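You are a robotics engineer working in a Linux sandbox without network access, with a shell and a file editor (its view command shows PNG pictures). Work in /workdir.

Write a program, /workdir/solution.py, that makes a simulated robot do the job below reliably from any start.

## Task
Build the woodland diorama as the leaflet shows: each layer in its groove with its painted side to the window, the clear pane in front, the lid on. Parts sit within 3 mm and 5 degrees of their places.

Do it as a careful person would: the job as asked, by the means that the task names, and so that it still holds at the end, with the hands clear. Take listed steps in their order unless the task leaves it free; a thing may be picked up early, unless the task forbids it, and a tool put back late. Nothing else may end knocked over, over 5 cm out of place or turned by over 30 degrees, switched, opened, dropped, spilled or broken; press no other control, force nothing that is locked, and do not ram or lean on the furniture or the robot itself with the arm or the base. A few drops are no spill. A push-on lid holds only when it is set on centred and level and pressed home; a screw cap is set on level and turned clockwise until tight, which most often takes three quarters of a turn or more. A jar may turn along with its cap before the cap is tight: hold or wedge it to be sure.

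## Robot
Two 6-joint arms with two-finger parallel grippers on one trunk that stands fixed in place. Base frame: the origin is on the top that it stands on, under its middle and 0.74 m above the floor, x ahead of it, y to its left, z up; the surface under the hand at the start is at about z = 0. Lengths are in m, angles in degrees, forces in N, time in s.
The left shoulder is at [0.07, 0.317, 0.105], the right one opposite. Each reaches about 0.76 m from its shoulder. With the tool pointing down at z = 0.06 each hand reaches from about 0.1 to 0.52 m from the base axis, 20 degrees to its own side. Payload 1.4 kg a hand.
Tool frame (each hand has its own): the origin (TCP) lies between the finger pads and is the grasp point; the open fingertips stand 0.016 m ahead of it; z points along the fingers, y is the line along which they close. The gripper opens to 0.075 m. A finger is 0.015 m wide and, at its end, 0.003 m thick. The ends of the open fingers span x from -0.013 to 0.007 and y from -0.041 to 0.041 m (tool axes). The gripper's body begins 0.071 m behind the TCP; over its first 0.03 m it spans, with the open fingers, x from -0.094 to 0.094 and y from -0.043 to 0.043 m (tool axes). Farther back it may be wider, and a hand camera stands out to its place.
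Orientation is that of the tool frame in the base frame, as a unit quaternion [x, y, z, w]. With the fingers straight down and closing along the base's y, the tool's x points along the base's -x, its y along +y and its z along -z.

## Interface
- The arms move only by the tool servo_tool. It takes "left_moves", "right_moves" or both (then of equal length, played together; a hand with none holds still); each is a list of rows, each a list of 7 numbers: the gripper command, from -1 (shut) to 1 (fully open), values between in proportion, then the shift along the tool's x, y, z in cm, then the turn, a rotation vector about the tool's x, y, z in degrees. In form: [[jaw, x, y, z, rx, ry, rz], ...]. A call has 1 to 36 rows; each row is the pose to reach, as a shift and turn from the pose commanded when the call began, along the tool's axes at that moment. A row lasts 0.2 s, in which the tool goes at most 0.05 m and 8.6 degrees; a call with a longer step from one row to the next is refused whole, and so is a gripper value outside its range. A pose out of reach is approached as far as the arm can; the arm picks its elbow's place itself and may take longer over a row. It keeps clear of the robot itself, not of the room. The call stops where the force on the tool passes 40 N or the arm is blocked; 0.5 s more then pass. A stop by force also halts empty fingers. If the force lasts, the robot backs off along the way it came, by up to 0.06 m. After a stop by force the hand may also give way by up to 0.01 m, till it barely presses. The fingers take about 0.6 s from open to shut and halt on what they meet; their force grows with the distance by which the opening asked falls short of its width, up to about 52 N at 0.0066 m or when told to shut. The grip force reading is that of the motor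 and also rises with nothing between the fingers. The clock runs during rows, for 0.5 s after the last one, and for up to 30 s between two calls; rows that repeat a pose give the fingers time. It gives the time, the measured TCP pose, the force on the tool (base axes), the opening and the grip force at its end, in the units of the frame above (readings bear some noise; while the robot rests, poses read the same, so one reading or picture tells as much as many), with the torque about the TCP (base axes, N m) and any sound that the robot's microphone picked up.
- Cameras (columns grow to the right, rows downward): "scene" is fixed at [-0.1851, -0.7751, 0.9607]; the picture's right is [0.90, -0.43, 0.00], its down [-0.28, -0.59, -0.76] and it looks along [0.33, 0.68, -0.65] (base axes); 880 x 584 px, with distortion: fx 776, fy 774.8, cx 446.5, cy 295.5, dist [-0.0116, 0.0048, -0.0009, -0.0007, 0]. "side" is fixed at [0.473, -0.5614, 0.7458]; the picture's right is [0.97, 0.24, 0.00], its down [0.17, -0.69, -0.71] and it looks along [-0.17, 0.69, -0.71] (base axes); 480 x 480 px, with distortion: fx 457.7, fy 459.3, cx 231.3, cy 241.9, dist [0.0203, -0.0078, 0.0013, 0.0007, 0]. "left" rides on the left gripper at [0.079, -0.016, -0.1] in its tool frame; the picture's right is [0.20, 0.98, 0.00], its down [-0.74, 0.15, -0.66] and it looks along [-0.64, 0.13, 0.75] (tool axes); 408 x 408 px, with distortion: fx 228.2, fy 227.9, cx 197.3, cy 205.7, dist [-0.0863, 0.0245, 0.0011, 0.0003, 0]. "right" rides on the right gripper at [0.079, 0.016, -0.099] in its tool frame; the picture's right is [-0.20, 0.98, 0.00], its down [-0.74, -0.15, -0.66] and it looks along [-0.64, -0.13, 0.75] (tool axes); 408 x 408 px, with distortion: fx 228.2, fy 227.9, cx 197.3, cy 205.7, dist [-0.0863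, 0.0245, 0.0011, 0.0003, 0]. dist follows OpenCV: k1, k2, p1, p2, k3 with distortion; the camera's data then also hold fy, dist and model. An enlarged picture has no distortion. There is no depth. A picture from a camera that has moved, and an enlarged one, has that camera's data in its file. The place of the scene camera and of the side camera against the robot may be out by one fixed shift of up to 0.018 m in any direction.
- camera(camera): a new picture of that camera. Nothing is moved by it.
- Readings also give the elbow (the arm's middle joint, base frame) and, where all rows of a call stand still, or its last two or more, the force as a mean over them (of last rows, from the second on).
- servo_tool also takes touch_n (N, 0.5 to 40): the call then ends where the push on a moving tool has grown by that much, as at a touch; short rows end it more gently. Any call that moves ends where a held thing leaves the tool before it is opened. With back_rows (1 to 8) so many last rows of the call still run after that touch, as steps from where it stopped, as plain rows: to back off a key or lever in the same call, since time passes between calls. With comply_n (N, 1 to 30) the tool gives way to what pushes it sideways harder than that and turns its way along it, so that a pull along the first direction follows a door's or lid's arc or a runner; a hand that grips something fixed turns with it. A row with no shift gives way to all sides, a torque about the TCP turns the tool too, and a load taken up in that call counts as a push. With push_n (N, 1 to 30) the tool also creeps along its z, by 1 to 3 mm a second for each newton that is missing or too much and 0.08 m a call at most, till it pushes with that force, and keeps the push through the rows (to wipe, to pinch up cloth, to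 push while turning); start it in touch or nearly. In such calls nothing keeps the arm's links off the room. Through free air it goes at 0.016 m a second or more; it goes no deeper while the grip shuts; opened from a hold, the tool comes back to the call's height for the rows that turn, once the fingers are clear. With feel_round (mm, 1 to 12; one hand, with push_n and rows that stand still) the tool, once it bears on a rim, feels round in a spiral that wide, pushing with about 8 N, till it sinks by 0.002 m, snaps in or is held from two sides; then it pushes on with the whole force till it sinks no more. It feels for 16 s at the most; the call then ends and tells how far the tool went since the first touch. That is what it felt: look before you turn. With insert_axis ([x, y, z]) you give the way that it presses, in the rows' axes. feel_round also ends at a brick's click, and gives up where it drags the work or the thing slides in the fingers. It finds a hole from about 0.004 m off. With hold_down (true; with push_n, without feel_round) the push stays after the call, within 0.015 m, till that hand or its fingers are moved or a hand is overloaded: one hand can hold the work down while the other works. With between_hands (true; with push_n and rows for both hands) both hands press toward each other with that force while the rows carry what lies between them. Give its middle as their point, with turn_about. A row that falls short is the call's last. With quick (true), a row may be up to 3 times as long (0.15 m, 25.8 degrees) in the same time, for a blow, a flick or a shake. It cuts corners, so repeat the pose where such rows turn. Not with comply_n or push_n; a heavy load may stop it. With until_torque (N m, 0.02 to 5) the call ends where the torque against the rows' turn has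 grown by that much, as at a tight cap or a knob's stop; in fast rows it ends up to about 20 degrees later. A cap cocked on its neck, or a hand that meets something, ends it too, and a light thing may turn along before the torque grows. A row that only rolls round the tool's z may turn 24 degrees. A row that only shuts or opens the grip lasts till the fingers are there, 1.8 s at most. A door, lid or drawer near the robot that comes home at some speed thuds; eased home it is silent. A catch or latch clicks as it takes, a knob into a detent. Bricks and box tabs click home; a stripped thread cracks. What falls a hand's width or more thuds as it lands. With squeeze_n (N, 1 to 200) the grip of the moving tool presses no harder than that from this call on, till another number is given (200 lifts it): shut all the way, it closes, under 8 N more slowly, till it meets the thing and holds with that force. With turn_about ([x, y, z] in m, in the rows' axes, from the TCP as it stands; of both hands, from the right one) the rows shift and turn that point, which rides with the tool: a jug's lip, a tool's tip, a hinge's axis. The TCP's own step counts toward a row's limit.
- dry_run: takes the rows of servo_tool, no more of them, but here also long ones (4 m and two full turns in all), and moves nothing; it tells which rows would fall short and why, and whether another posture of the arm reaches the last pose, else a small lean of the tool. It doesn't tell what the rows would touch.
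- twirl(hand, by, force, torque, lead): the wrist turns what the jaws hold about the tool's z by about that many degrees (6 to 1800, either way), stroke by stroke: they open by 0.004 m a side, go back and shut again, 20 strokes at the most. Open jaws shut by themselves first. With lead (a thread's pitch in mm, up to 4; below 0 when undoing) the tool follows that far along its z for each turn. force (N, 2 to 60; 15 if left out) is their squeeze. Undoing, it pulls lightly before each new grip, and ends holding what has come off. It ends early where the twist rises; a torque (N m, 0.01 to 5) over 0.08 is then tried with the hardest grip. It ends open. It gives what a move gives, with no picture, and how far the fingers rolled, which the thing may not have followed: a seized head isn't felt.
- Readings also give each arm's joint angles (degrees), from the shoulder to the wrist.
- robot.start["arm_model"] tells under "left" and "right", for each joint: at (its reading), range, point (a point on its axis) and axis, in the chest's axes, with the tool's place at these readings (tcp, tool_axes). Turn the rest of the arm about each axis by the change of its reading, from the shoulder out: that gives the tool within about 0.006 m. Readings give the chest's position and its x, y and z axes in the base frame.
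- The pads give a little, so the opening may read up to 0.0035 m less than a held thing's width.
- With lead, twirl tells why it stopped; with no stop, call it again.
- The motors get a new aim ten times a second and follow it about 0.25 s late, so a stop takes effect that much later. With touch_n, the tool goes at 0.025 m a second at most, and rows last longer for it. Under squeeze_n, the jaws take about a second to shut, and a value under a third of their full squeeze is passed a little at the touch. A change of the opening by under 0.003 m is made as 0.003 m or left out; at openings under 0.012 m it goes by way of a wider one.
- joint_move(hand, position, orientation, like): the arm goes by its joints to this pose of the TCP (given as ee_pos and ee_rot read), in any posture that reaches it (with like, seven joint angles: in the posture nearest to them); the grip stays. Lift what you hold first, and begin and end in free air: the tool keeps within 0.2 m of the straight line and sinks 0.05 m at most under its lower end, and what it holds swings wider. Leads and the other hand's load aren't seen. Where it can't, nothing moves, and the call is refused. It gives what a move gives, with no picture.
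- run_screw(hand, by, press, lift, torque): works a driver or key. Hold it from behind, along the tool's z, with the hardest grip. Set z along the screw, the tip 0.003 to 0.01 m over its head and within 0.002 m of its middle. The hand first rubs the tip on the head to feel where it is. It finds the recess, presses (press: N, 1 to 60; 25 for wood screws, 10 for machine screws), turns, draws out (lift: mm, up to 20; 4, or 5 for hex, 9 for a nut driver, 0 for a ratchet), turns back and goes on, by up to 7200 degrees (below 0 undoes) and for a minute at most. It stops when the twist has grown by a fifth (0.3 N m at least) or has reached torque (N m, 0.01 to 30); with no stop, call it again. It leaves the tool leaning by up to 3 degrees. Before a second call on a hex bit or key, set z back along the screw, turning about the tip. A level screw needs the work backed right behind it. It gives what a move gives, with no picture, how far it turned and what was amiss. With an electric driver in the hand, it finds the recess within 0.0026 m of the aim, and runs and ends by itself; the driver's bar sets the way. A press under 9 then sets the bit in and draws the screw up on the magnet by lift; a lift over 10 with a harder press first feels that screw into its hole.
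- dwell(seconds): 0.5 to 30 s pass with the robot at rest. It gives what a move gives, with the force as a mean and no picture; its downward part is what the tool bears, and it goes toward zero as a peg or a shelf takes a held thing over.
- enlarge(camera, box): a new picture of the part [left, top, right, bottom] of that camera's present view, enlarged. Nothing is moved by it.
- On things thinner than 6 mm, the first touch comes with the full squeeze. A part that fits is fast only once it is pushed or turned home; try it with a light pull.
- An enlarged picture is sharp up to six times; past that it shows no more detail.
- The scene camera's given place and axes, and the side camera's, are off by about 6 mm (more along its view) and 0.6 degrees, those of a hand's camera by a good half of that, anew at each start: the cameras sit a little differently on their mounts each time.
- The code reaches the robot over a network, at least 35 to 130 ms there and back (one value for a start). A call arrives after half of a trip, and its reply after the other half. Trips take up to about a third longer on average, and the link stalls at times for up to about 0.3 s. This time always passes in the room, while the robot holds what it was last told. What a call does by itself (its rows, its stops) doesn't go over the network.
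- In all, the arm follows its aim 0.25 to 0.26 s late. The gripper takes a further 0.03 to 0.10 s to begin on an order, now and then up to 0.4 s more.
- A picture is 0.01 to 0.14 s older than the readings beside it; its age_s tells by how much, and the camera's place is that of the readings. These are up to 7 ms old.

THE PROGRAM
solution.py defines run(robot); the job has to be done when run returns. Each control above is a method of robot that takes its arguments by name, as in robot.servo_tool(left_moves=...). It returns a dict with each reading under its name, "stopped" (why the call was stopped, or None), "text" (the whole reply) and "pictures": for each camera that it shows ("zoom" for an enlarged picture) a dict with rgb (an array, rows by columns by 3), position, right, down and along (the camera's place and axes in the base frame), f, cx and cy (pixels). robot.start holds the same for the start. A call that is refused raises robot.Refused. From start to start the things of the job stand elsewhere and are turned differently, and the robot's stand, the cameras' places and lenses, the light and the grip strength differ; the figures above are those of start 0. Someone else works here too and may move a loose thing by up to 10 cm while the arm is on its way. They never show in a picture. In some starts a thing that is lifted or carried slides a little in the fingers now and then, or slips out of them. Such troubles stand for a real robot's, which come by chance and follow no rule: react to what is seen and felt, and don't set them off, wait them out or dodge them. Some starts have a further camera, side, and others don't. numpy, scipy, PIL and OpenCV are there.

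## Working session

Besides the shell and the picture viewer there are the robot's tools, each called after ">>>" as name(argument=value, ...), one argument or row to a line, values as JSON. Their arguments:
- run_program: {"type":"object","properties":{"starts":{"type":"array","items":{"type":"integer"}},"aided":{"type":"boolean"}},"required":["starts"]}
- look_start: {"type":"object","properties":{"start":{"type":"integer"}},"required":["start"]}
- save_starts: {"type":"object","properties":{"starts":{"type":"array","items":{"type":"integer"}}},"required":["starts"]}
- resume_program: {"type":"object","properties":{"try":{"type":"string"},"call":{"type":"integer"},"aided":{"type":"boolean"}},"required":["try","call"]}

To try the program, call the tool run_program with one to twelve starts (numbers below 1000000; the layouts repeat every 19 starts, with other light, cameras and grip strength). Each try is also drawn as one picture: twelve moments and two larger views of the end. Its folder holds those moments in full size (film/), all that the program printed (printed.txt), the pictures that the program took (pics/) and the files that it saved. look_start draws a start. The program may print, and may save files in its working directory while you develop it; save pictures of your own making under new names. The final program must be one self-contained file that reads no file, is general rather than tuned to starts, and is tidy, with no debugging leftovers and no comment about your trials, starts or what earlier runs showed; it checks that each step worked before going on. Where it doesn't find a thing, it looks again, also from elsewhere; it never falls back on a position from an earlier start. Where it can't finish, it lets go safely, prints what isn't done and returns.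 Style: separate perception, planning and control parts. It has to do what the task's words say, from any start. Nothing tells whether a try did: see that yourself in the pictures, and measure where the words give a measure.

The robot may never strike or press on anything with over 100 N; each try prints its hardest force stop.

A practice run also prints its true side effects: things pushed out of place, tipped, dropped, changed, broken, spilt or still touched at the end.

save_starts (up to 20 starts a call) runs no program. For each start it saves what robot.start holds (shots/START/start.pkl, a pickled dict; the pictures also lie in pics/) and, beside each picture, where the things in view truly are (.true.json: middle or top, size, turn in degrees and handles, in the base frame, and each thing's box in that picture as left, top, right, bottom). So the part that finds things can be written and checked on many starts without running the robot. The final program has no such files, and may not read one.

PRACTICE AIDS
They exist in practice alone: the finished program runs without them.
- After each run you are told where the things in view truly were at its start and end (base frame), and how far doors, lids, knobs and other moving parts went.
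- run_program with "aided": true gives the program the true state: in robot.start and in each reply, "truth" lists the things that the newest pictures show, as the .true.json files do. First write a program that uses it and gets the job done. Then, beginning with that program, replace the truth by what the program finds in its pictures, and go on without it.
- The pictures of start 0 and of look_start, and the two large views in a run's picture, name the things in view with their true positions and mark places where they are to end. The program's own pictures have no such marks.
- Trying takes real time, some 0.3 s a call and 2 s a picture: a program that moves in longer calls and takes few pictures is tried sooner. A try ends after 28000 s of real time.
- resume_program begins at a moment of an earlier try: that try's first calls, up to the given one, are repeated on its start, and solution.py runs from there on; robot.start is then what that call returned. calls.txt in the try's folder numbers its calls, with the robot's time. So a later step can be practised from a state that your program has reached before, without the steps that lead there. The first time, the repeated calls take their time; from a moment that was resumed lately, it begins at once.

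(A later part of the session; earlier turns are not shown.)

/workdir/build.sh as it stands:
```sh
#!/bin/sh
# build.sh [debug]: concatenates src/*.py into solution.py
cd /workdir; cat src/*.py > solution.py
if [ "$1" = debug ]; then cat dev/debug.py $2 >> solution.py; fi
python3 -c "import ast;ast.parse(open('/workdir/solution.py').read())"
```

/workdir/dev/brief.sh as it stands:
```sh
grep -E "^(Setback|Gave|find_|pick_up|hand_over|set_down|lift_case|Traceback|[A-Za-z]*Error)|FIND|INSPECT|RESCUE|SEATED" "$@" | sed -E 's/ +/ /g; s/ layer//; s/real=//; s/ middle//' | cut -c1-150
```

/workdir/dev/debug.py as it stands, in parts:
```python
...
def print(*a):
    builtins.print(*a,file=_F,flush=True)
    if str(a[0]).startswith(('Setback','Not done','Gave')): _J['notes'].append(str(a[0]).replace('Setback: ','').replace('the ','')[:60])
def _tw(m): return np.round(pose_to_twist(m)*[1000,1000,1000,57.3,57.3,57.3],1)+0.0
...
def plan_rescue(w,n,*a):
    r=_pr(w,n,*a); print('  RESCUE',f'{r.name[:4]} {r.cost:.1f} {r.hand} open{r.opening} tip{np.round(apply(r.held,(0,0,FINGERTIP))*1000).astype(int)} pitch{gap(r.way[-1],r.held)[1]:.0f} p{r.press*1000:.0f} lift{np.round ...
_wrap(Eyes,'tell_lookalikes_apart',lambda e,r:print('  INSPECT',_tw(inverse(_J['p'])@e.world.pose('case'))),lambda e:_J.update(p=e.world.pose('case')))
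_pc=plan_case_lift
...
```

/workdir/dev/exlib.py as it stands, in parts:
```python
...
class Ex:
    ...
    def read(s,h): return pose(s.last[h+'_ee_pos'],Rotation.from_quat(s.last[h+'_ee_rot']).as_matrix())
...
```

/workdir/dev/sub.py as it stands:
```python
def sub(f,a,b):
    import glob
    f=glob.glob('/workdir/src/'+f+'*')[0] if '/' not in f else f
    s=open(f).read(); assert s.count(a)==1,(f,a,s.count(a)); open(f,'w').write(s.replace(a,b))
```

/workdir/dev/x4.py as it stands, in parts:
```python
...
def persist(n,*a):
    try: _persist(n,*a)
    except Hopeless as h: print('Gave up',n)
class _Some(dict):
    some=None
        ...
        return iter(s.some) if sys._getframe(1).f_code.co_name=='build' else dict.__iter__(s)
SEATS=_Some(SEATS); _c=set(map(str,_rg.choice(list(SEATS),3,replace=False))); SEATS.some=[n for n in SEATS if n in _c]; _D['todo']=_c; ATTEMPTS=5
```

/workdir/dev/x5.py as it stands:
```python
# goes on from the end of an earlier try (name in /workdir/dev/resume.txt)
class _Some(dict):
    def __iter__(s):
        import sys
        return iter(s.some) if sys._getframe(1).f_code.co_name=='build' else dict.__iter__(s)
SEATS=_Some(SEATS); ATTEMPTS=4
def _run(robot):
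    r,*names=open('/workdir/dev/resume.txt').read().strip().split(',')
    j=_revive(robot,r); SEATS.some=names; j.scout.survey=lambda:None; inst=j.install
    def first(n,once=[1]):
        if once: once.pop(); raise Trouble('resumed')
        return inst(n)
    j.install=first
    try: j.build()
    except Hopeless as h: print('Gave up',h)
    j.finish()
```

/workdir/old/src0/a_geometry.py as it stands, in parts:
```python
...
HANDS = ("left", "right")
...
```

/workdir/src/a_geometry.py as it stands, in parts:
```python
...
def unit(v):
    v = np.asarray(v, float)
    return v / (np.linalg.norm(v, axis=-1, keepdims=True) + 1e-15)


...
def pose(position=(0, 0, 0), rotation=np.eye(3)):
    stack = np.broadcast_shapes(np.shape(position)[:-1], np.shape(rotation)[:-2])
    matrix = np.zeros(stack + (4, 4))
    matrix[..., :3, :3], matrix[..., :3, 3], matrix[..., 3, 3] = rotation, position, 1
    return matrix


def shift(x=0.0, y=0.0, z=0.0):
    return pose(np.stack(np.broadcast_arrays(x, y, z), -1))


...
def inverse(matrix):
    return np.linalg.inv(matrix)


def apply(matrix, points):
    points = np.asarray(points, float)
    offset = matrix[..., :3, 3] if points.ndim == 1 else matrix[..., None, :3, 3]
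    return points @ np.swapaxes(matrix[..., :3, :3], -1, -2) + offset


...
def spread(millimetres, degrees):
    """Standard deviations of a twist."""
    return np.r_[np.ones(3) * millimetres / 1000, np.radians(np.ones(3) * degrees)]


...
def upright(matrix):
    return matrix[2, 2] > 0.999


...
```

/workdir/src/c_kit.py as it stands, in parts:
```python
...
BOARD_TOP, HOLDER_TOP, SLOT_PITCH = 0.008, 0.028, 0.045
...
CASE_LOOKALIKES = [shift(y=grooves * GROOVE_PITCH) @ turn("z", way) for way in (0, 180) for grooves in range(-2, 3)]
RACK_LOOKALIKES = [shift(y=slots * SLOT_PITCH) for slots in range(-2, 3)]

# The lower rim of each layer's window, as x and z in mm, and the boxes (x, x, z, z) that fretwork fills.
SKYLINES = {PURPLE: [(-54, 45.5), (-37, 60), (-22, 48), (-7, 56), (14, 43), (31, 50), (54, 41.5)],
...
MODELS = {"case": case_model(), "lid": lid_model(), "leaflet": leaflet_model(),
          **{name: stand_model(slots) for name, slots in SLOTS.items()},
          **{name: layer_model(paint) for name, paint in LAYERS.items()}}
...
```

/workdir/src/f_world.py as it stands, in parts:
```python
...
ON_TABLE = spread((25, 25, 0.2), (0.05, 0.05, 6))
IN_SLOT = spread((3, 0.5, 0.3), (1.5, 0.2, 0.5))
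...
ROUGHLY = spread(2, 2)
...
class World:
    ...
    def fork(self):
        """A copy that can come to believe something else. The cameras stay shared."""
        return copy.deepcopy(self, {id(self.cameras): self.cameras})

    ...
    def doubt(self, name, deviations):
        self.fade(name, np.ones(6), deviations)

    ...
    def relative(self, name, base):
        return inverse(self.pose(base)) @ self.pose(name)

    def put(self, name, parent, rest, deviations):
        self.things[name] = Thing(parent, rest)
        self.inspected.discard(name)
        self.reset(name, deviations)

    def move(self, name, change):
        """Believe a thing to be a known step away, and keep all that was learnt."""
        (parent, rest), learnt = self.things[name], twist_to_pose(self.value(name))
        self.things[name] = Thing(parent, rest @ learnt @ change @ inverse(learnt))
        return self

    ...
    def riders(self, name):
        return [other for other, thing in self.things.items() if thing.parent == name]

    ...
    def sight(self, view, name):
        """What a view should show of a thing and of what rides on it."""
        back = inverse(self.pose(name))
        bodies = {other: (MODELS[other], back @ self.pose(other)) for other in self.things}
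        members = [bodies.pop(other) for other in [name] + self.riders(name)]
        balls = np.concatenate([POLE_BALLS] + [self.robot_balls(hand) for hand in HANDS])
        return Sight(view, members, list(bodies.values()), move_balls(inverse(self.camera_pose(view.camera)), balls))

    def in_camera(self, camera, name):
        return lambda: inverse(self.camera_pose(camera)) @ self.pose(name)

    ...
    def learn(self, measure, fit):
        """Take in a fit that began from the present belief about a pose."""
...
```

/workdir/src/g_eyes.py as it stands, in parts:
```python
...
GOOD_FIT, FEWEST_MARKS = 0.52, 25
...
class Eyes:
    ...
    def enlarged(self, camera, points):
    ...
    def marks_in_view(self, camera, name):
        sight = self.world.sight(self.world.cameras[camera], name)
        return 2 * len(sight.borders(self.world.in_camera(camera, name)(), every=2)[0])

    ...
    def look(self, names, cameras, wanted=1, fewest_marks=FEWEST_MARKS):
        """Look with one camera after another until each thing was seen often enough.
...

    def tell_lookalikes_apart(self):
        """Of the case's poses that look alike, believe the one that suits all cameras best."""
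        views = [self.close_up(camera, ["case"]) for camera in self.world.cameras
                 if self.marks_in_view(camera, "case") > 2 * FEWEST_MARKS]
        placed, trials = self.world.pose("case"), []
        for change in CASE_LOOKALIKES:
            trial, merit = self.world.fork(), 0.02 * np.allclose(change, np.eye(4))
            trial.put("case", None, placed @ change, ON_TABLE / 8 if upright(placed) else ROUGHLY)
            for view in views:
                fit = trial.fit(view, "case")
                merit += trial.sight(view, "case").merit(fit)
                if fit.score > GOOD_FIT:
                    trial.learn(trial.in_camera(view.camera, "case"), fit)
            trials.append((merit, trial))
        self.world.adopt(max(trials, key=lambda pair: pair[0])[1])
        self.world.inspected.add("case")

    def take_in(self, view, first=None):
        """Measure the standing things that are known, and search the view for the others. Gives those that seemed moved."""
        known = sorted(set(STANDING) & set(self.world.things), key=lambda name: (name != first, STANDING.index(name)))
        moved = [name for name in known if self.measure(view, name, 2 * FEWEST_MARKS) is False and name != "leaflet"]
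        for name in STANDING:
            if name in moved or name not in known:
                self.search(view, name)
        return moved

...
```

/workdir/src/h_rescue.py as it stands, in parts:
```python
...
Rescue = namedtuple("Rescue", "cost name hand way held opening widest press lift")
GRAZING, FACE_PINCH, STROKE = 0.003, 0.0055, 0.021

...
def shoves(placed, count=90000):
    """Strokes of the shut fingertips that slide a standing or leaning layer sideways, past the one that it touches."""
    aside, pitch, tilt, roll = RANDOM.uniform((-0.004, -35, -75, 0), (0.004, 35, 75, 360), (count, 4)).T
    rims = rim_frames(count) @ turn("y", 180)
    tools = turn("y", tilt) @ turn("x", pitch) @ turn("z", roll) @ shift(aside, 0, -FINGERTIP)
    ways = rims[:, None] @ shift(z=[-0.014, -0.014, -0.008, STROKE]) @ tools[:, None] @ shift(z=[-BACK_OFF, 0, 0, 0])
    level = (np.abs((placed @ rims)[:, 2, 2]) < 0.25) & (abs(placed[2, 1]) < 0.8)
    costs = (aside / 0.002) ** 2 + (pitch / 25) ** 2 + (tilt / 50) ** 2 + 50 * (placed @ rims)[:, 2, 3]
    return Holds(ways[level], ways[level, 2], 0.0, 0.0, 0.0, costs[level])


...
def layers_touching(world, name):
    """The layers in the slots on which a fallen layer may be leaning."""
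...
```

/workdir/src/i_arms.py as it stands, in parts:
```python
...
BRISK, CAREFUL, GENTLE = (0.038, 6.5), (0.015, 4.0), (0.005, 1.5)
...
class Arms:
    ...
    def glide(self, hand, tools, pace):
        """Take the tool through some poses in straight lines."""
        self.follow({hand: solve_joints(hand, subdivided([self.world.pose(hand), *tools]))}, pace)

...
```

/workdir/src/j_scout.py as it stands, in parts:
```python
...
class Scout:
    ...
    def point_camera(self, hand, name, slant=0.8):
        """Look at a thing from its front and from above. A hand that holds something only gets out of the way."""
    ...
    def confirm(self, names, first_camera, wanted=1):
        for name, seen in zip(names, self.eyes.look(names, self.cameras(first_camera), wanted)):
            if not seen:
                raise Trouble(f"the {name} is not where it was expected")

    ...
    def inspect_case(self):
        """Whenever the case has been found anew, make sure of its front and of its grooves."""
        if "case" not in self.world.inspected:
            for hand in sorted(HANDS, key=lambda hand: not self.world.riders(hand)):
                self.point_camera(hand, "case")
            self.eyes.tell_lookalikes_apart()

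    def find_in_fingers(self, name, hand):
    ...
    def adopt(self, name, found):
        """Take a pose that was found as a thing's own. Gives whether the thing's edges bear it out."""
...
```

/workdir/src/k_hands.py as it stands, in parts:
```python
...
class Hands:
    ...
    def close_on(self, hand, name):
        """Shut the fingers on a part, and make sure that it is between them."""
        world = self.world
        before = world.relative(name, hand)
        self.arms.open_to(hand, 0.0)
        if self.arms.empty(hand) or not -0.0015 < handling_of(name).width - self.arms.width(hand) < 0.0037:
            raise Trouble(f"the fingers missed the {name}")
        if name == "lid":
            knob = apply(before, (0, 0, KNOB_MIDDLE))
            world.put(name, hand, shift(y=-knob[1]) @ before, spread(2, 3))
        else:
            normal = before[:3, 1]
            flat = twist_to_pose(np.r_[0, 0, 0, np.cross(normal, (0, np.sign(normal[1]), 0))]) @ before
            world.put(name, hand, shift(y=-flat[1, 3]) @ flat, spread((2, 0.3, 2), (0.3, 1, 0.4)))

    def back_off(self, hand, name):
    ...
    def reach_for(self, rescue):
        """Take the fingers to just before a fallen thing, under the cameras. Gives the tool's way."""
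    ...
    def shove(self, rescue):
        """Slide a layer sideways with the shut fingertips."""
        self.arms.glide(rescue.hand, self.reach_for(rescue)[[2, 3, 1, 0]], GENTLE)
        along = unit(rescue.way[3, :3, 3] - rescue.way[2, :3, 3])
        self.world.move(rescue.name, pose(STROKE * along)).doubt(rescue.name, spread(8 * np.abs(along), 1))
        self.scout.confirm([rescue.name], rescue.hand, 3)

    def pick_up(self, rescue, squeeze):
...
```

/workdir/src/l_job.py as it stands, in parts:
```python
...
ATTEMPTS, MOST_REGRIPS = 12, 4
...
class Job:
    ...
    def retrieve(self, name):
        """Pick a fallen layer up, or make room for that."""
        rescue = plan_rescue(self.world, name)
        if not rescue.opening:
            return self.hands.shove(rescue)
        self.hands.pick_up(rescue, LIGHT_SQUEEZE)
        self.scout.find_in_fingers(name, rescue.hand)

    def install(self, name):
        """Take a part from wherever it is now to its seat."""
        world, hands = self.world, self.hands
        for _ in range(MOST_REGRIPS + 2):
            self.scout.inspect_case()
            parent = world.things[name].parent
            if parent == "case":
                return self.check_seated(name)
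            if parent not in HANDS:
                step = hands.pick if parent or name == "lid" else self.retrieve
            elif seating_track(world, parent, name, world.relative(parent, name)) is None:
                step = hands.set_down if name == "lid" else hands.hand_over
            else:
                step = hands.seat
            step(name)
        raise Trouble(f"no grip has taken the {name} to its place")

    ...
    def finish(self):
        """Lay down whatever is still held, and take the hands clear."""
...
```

```bash
cd /workdir && sh dev/brief.sh runs/038_start13/debug.txt | cut -c1-140; awk '/^shove|^pick_up/{on=1} /^Setback/{on=0;print} on' runs/038_start13/debug.txt | sed -E 's/lag \[[^]]*\]//; s/ +/ /g' | grep -v "rows3 \|rows2 .*w 0.0 \|right rows" | cut -c1-110 | head -70
```

```text
 INSPECT [0.2 0.5 0. 0. 0. 0.1]
Setback: resumed.
find_fallen ['green'] t=325.6 13 call=6
 FIND#0 green OnGround 4 score 0.19 [406.9 433.3 57.2] y [0.93, 0.34, 0.13] z [-0.13, -0.03, 0.99]
 FIND#1 green OnGround 8 score 0.19 [406.6 433.2 57.2] y [0.93, 0.34, 0.14] z [-0.12, -0.06, 0.99]
 RESCUE red 4.5 left open0.0 tip[-73 0 17] pitch0 p0 lift[-2 -1 13]
 RESCUE red 5.2 left open0.0 tip[74 1 32] pitch0 p0 lift[ 0 0 13]
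Setback: the red is not where it was expected.
find_fallen ['green'] t=429.8 124 call=42
 FIND#2 green OnGround 4 score 0.20 [407.8 432.4 59. ] y [0.93, 0.34, 0.12] z [-0.1, -0.07, 0.99]
 FIND#3 green OnGround 8 score 0.23 [405.7 432.7 58.1] y [0.93, 0.36, 0.07] z [-0.06, -0.06, 1.0]
 RESCUE gree 12.1 left open0.0 tip[72 3 92] pitch0 p0 lift[1 0 9]
 RESCUE gree 3.6 left open0.024 tip[-56 0 77] pitch13 p0 lift[0 0 9]
pick_up [] t=503.0 207 call=72
Setback: stopped in row 3 (left hand): the force on the tool passed its limit at 42 N (the readings are from after the stop); the commanded 
find_fallen ['green'] t=523.4 230 call=89
 FIND#4 green OnGround 4 score 0.14 [399.7 447.9 57.4] y [0.95, 0.32, -0.0] z [-0.0, 0.01, -1.0]
 FIND#5 green OnGround 8 score 0.18 [401.6 455.6 58.2] y [0.95, 0.3, 0.09] z [-0.09, -0.02, 1.0]
 RESCUE gree 2.3 left open0.024 tip[-57 0 87] pitch0 p0 lift[1 0 6]
pick_up [] t=558.7 290 call=107
Setback: the fingers did not close on the green alone.
Gave up the green could not be put in place
Setback: resumed.
shove [] t=369.3 real=85 call=23
 call26 left rows31 strain 1.7 F [-0.2, -0.4, -0.4] w 0.0 
 fit#74 left red layer 0.86 n68 c0.94/77 [-0.7 -1.8 0.2 1. 0.1 -0.3]
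 fit#75 right red layer 0.84 n100 c0.94/136 [ 1.5 3.6 -1.4 0.6 -0.3 -0.5]
 call29 left rows8 strain 2.3 F [0.0, -0.6, 0.6] w 0.0 
 fit#76 left red layer 0.84 n51 c0.93/71 [ 1.6 -0.9 0.4 -0.1 0. -0.2]
 fit#77 right red layer 0.84 n101 c0.95/132 [-0.1 0.4 -0.2 0.1 0. 0. ]
 settled 1.4 in 2
 call34 left rows27 strain 3.6 F [0.0, 0.0, -0.6] w 0.0 
 fit#78 left red layer 0.42 n63 c0.52/49 [-10.8 -0.4 -0.2 0.7 1. 0.5]
 fit#79 right red layer 0.36 n113 c0.57/136 [-14.2 0.6 0.6 -2.4 -1.1 -1. ]
 fit#80 side red layer 0.61 n96 c0.54/177 [-12.1 -2.4 0.1 -0.7 0.7 -0.6]
 RESCUE red 5.2 left open0.0 tip[74 1 32] pitch0 p0 lift[ 0 0 13]
shove [] t=414.0 real=114 call=37
 call40 left rows30 strain 2.3 F [-0.8, -0.5, 0.2] w 0.0 
 fit#81 left red layer 0.49 n90 c0.44/104 [-6.3 2.4 1.7 0. -0.8 0.4]
 fit#82 right red layer 0.51 n54 c0.46/75 [ 6. 8.6 2.9 0.4 -0.6 -0.9]
Setback: the red layer is not where it was expected.
shove [] t=469.2 real=187 call=60
 call63 left rows23 strain 2.7 F [0.8, 0.5, 0.2] w 0.0 
 fit#117 left green layer 0.61 n67 c0.18/47 [ 1.1 -0.7 -0.2 0.2 -0.4 0.6]
 fit#118 side green layer 0.44 n36 c0.26/68 [ 0.6 0.6 -0.1 0. 0. 0.1]
 call66 left rows8 strain 2.7 F [-0.6, -0.2, 1.3] w 0.0 
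 fit#119 left green layer 0.64 n68 c0.26/37 [-0.5 0.2 0.2 0.2 -0.4 0. ]
 fit#120 side green layer 0.51 n26 c0.30/51 [0.1 3.1 0.1 0.1 0. 0.3]
 settled 0.5 in 0
 call69 left rows27 strain 3.3 F [0.1, -0.2, -0.3] w 0.0 
 fit#121 left green layer 0.60 n78 c0.20/43 [-1.1 1.1 0.7 0.4 1.4 -1. ]
 fit#122 right green layer 0.56 n63 c0.06/34 [ 0.9 0.4 2. 0.4 -0.6 0.4]
 fit#123 scene green layer 0.57 n43 c0.14/35 [ 4.1 2.9 0.3 0. -0.2 -0.7]
 RESCUE gree 3.6 left open0.024 tip[-56 0 77] pitch13 p0 lift[0 0 9]
pick_up [] t=503.0 real=207 call=72
 call73 left rows2 strain 2.8 F [-0.6, 0.3, -0.5] w 0.0241 
 call74 left rows16 strain 1.7 F [-1.9, -1.3, -1.5] w 0.0241 
 fit#124 left green layer 0.60 n69 c0.00/190 [-0.8 -6.4 -0.5 -0.1 0. 1.3]
 fit#125 right green layer 0.48 n54 c0.02/36 [4.1 2.6 0.5 0. 0.1 0.3]
 fit#126 scene green layer 0.45 n42 c0.03/37 [ 4.5 1.8 0.1 0.1 0.1 -0.1]
 fit#127 side green layer 0.52 n63 c0.01/85 [-3.7 -2.4 0.2 -0.3 -0.1 -0.3]
 call79 left rows7 strain 2.1 F [0.1, 0.2, 1.8] w 0.0241 
 fit#128 right green layer 0.54 n54 c0.03/46 [4.3 2.6 0.6 0. 0.2 0.4]
 fit#129 scene green layer 0.46 n37 c0.02/27 [ 0.5 0. 0. 0. 0. -0.1]
 fit#130 side green layer 0.40 n66 c0.24/122 [-0.2 0.2 0.1 0. 0. -0.2]
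 settled 0.8 in 1
 call84 left rows12 strain 16.8 F [-6.4, -0.6, 22.0] w 0.0252 
 TEXT stops so far: 1, the hardest at 42 N / stopped in row 3 (left hand): the force on the tool passed its li
 call88 left rows2 strain 0.6 F [-7.0, -0.6, 14.9] w 0.0249 
 TEXT stops so far: 1, the hardest at 42 N
 call89 left rows9 strain 9.6 F [0.3, -0.4, -1.1] w 0.0241 
 TEXT stops so far: 1, the hardest at 42 N
Setback: stopped in row 3 (left hand): the force on the tool passed its limit at 42 N (the readings are from a
pick_up [] t=558.7 real=290 call=107
 TEXT stops so far: 1, the hardest at 42 N
 call109 left rows2 strain 9.6 F [-1.1, -1.4, -0.6] w 0.0241 
 TEXT stops so far: 1, the hardest at 42 N
 call110 left rows13 strain 9.4 F [-1.0, -0.6, -1.2] w 0.0241 
 TEXT stops so far: 1, the hardest at 42 N
 fit#165 left green layer 0.75 n150 c0.80/154 [ 1.2 -0.8 -0.3 -0.4 -0.1 -0.1]
 fit#166 right green layer 0.73 n75 c0.33/64 [-0.8 2.3 -3. 0. -0.1 -0.5]
 call113 left rows8 strain 7.6 F [-0.1, -1.0, 0.5] w 0.0241 
 TEXT stops so far: 1, the hardest at 42 N
 fit#167 left green layer 0.74 n150 c0.81/128 [ 0. -0.5 -0.1 -0.1 0. 0.2]
 fit#168 right green layer 0.76 n72 c0.29/88 [-0.1 0.3 -0.3 0. -0.1 -0.1]
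 TEXT stops so far: 1, the hardest at 42 N
 TEXT stops so far: 1, the hardest at 42 N
 TEXT stops so far: 1, the hardest at 42 N
 settled 1.1 in 3
 call119 left rows10 strain 8.1 F [0.3, -0.5, 0.8] w 0.0241 
 TEXT stops so far: 1, the hardest at 42 N
 TEXT stops so far: 1, the hardest at 42 N
```

```bash
cd /workdir && cat dev/show.py; python dev/show.py 038_start13 76 77 78 79 81 82
```

```text
# show.py run idx... : overlays of logged fits (suffix r = raw)
from common import *
L=loadlog(sys.argv[1]); ims=[]
for a in sys.argv[2:]:
    e=L['log'][int(a.rstrip('r'))]; w=restore(L,e['world']); v=logview(e['view'])
    ims.append(overlay(v,[],1) if a.endswith('r') else drawfit(w,v,e['name'],e['fit'][0]))
sheet(ims,min(3,len(ims)) if len(ims)!=4 else 2,size=400,labels=sys.argv[2:])
```

View /workdir/v/a.png

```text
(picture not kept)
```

```bash
cd /workdir && python - <<'EOF'
exec(open('/workdir/dev/sub.py').read())
s=open('/workdir/src/g_eyes.py').read()
i=s.index('    def tell_lookalikes_apart('); j=s.index('    def take_in(')
s=s[:i]+'''    def tell_lookalikes_apart(self, name, changes, deviations):
        """Of some poses of a thing that look alike, believe the one that suits all cameras best."""
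        world, parent, trials = self.world, self.world.things[name].parent, []
        points = apply(world.pose(name) @ np.array(changes), MODELS[name].points).reshape(-1, 3)
        views = [self.enlarged(camera, points) for camera in world.cameras
                 if self.marks_in_view(camera, name) > 2 * FEWEST_MARKS]
        for change in changes:
            trial, merit = world.fork(), 0.02 * np.allclose(change, np.eye(4))
            trial.put(name, parent, world.relative(name, parent) @ change, deviations)
            for view in views:
                fit = trial.fit(view, name)
                merit += trial.sight(view, name).merit(fit)
                if fit.score > GOOD_FIT:
                    trial.learn(trial.in_camera(view.camera, name), fit)
            trials.append((merit, trial))
        world.adopt(max(trials, key=lambda pair: pair[0])[1])

'''+s[j:]
open('/workdir/src/g_eyes.py','w').write(s)
sub('j_','''        if "case" not in self.world.inspected:
            for hand in sorted(HANDS, key=lambda hand: not self.world.riders(hand)):
                self.point_camera(hand, "case")
            self.eyes.tell_lookalikes_apart()
''','''        world = self.world
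        if "case" not in world.inspected:
            for hand in sorted(HANDS, key=lambda hand: not world.riders(hand)):
                self.point_camera(hand, "case")
            self.eyes.tell_lookalikes_apart("case", CASE_LOOKALIKES, ON_TABLE / 8 if upright(world.pose("case")) else ROUGHLY)
            world.inspected.add("case")

    def inspect_supports(self, name):
        """A fallen layer and the layers that it leans on may have slid past each other."""
        for support in layers_touching(self.world, name):
            self.eyes.tell_lookalikes_apart(support, SLIDES, IN_SLOT)
            self.eyes.tell_lookalikes_apart(name, SLIDES, ROUGHLY / 2)
''')
sub('c_','''RACK_LOOKALIKES = [shift(y=slots * SLOT_PITCH) for slots in range(-2, 3)]
''','''RACK_LOOKALIKES = [shift(y=slots * SLOT_PITCH) for slots in range(-2, 3)]
SLIDES = shift(np.linspace(-0.025, 0.025, 11))
''')
sub('k_','''        """Slide a layer sideways with the shut fingertips."""
        self.arms.glide(rescue.hand, self.reach_for(rescue)[[2, 3, 1, 0]], GENTLE)
        along = unit(rescue.way[3, :3, 3] - rescue.way[2, :3, 3])
        self.world.move(rescue.name, pose(STROKE * along)).doubt(rescue.name, spread(8 * np.abs(along), 1))
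        self.scout.confirm([rescue.name], rescue.hand, 3)
''','''        """Slide a layer sideways with the shut fingertips, and stand back to look."""
        self.arms.glide(rescue.hand, self.reach_for(rescue)[[2, 3, 1, 0]], GENTLE)
        self.scout.point_camera(rescue.hand, rescue.name)
''')
sub('h_r','GRAZING, FACE_PINCH, STROKE = 0.003, 0.0055, 0.021','GRAZING, FACE_PINCH = 0.003, 0.0055')
sub('h_r','-0.008, STROKE])','-0.008, 0.021])')
sub('l_','''        rescue = plan_rescue(self.world, name)
''','''        self.scout.inspect_supports(name)
        rescue = plan_rescue(self.world, name)
''')
s=open('/workdir/dev/debug.py').read()
s=s.replace("""lambda e,r:print('  INSPECT',_tw(inverse(_J['p'])@e.world.pose('case'))),lambda e:_J.update(p=e.world.pose('case')))""","""lambda e,r,n,*a:print('  INSPECT',n,_tw(inverse(_J['p'])@e.world.pose(n))),lambda e,n,*a:_J.update(p=e.world.pose(n)))""")
open('/workdir/dev/debug.py','w').write(s)
EOF
grep -n "def merit" -A8 src/e_edges.py; grep -n "def shift" -A4 src/a_geometry.py
```

```text
86:    def merit(self, fit):
87-        return fit.score * fit.count / (fit.count + 10) + np.r_[self.colour_match(fit.pose), 0].mean()
88-
89-
90-def each_likeness(materials, tones):
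91-    result = np.ones(tones.shape[:-1])
92-    for material in set(materials) - {BACKGROUND}:
93-        result[materials == material] = likeness(tones[materials == material], material)
94-    return result
59:def shift(x=0.0, y=0.0, z=0.0):
60-    return pose(np.stack(np.broadcast_arrays(x, y, z), -1))
61-
62-
63-def turn(axis, degrees):
```

```bash
cd /workdir && python - <<'EOF'
exec(open('/workdir/dev/sub.py').read())
sub('j_','SLIDES, ROUGHLY / 2)','SLIDES, ROUGHLY)')
EOF
./build.sh debug dev/x5.py
```

```text
(no output)
```

>>> resume_program(
  try="035_start13",
  call=149,
)

```text
start 13: the program ran to its end; ended at 789 s after 242 calls; force stops 0; side effects: none; picture: runs/039_start13/film.png
truly, at the start (base frame, m): diorama case middle [0.389, 0.129, 0.062], turned -115.0 degrees; blue sky layer middle [0.338, 0.425, 0.058], turned -69.0 degrees; purple mountain layer middle [0.212, 0.376, 0.058], turned -69.0 degrees; teal hill layer middle [0.279, -0.213, 0.058], turned -91.0 degrees; green fir layer middle [0.422, 0.458, 0.058], turned -69.0 degrees; yellow fence layer middle [0.296, 0.409, 0.058], turned -69.0 degrees; red toadstool layer middle [0.38, 0.442, 0.058], turned -69.0 degrees; black bough layer middle [0.254, 0.393, 0.058], turned -69.0 degrees; clear pane middle [0.237, -0.212, 0.058], turned -91.0 degrees; skylight lid middle [0.401, -0.215, 0.036], turned -91.0 degrees; lid board middle [0.359, -0.214, 0.014], turned -91.0 degrees; layer rack middle [0.318, 0.417, 0.014], turned -69.0 degrees; floral paper pad middle [0.63, -0.325, 0.006], turned -88.0 degrees; door lever middle [-0.111, 0.772, 0.281], turned to -0.0 degrees (shut 0.0, open 40.0); diorama leaflet middle [0.625, 0.06, 0.133], turned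 -90.0 degrees
truly, at the end (base frame, m): diorama case middle [0.388, 0.129, 0.062], turned -115.0 degrees; blue sky layer middle [0.451, 0.099, 0.072], turned -115.0 degrees; purple mountain layer middle [0.212, 0.376, 0.058], turned -69.0 degrees; teal hill layer middle [0.279, -0.213, 0.058], turned -91.0 degrees; green fir layer middle [0.398, 0.125, 0.072], turned -114.0 degrees; yellow fence layer middle [0.296, 0.409, 0.058], turned -69.0 degrees; red toadstool layer middle [0.361, 0.141, 0.072], turned -115.0 degrees; black bough layer middle [0.254, 0.393, 0.058], turned -69.0 degrees; clear pane middle [0.237, -0.212, 0.058], turned -91.0 degrees; skylight lid middle [0.401, -0.215, 0.036], turned -91.0 degrees; layer rack middle [0.317, 0.417, 0.014], turned -69.0 degrees; lid board middle [0.359, -0.214, 0.014], turned -91.0 degrees; floral paper pad middle [0.63, -0.325, 0.006], turned -88.0 degrees; ledger paper pad middle [0.63, 0.56, 0.006], turned -93.0 degrees
truly, parts that move: door lever turns from 0 (shut) to 40 (open) degrees: -0 at the start, -0 to -0 on the way, -0 at the end
done=3 real=525 cpu=105 calls=242 resumed. | no grip has taken green layer to its place.
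```

```bash
cd /workdir; cp -r src old/src_039; sh dev/brief.sh runs/039_start13/debug.txt | cut -c1-120
python - <<'EOF'
s=open('/workdir/dev/x4.py').read()
s=s.replace("    except Hopeless as h: print('Gave up',n)\n","    except Hopeless as h: print('Gave up',n); _J['j'].finish()\n").replace('ATTEMPTS=5','ATTEMPTS=6')
open('/workdir/dev/x4.py','w').write(s)
EOF
./build.sh debug dev/x4.py
```

```text
 INSPECT case [0.2 0.5 0. 0. 0. 0.1]
Setback: resumed.
find_fallen ['green'] t=325.6 12 call=6
 FIND#0 green OnGround 4 score 0.18 [406.6 432.7 57.7] y [0.93, 0.34, 0.14] z [-0.13, -0.05, 0.99]
 FIND#1 green OnGround 8 score 0.17 [407.8 433.6 56.7] y [0.93, 0.34, 0.15] z [-0.14, -0.05, 0.99]
 INSPECT red [ 0.5 0.4 -0.1 1.6 0.1 -0.1]
 INSPECT green [-12.4 1.6 -3.6 0.6 1.7 0.2]
 RESCUE red 5.8 left open0.0 tip[73 0 54] pitch0 p0 lift[-2 -1 13]
 INSPECT red [-18. 0. -0.1 0.2 0. 0.1]
 INSPECT green [10.1 -1.4 2.6 -0.5 -1.4 -0.1]
 RESCUE gree 1.7 left open0.024 tip[58 0 76] pitch0 p0 lift[1 0 6]
pick_up [] t=416.6 114 call=45
find_in_fingers ['green', 'left'] t=447.5 134 call=58
 FIND#2 green InFingers 5 score 0.31 [396.5 139.7 234.8] y [0.1, 0.92, -0.38] z [-0.35, 0.39, 0.85] [-6.5 -3. 1.9 2.3 0.
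hand_over ['green'] t=465.6 167 call=70
hand_over ['green'] t=508.5 207 call=87
hand_over ['green'] t=536.3 240 call=102
Setback: no grip has taken the green to its place.
find_fallen ['green'] t=585.5 301 call=132
 FIND#3 green OnGround 4 score 0.17 [410.9 114.2 70.7] y [0.89, -0.45, 0.02] z [-0.03, -0.01, 1.0]
 FIND#4 green OnGround 8 score 0.11 [419.7 133. 71.1] y [0.9, -0.44, 0.02] z [0.0, 0.04, 1.0]
 RESCUE gree 3.0 right open0.024 tip[46 0 91] pitch0 p0 lift[ 0 0 13]
pick_up [] t=620.4 357 call=150
find_in_fingers ['green', 'right'] t=661.9 381 call=165
 FIND#5 green InFingers 5 score 0.18 [ 350.8 -122.4 337.4] y [0.16, -0.84, -0.51] z [0.7, -0.27, 0.66] [17.4 -8. 3. -2.3
 SEATED green [0. 0. 0. 0. 0. 0.]
hand_over ['red'] t=730.1 456 call=205
 SEATED red [0. 0. 0. 0. 0. 0.]
```

```bash
cd /workdir && python - <<'EOF'
exec(open('/workdir/dev/sub.py').read())
sub('j_','''    def inspect_supports(self, name):
        """A fallen layer and the layers that it leans on may have slid past each other."""
        for support in layers_touching(self.world, name):
            self.eyes.tell_lookalikes_apart(support, SLIDES, IN_SLOT)
            self.eyes.tell_lookalikes_apart(name, SLIDES, ROUGHLY)
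''','''    def inspect_slide(self, name):
        """Find out how far a layer has been pushed along its length."""
        self.eyes.tell_lookalikes_apart(name, SLIDES, IN_SLOT if self.world.things[name].parent else ROUGHLY)
''')
sub('k_','''        self.scout.point_camera(rescue.hand, rescue.name)
''','''        self.scout.point_camera(rescue.hand, rescue.name)
        self.scout.inspect_slide(rescue.name)
''')
sub('l_','''        self.scout.inspect_supports(name)
''','''        for support in layers_touching(self.world, name):
            self.scout.inspect_slide(support)
''')
sub('l_','range(MOST_REGRIPS + 2)','range(2 * MOST_REGRIPS + 2)')
EOF
./build.sh debug dev/x4.py
```

```text
(no output)
```

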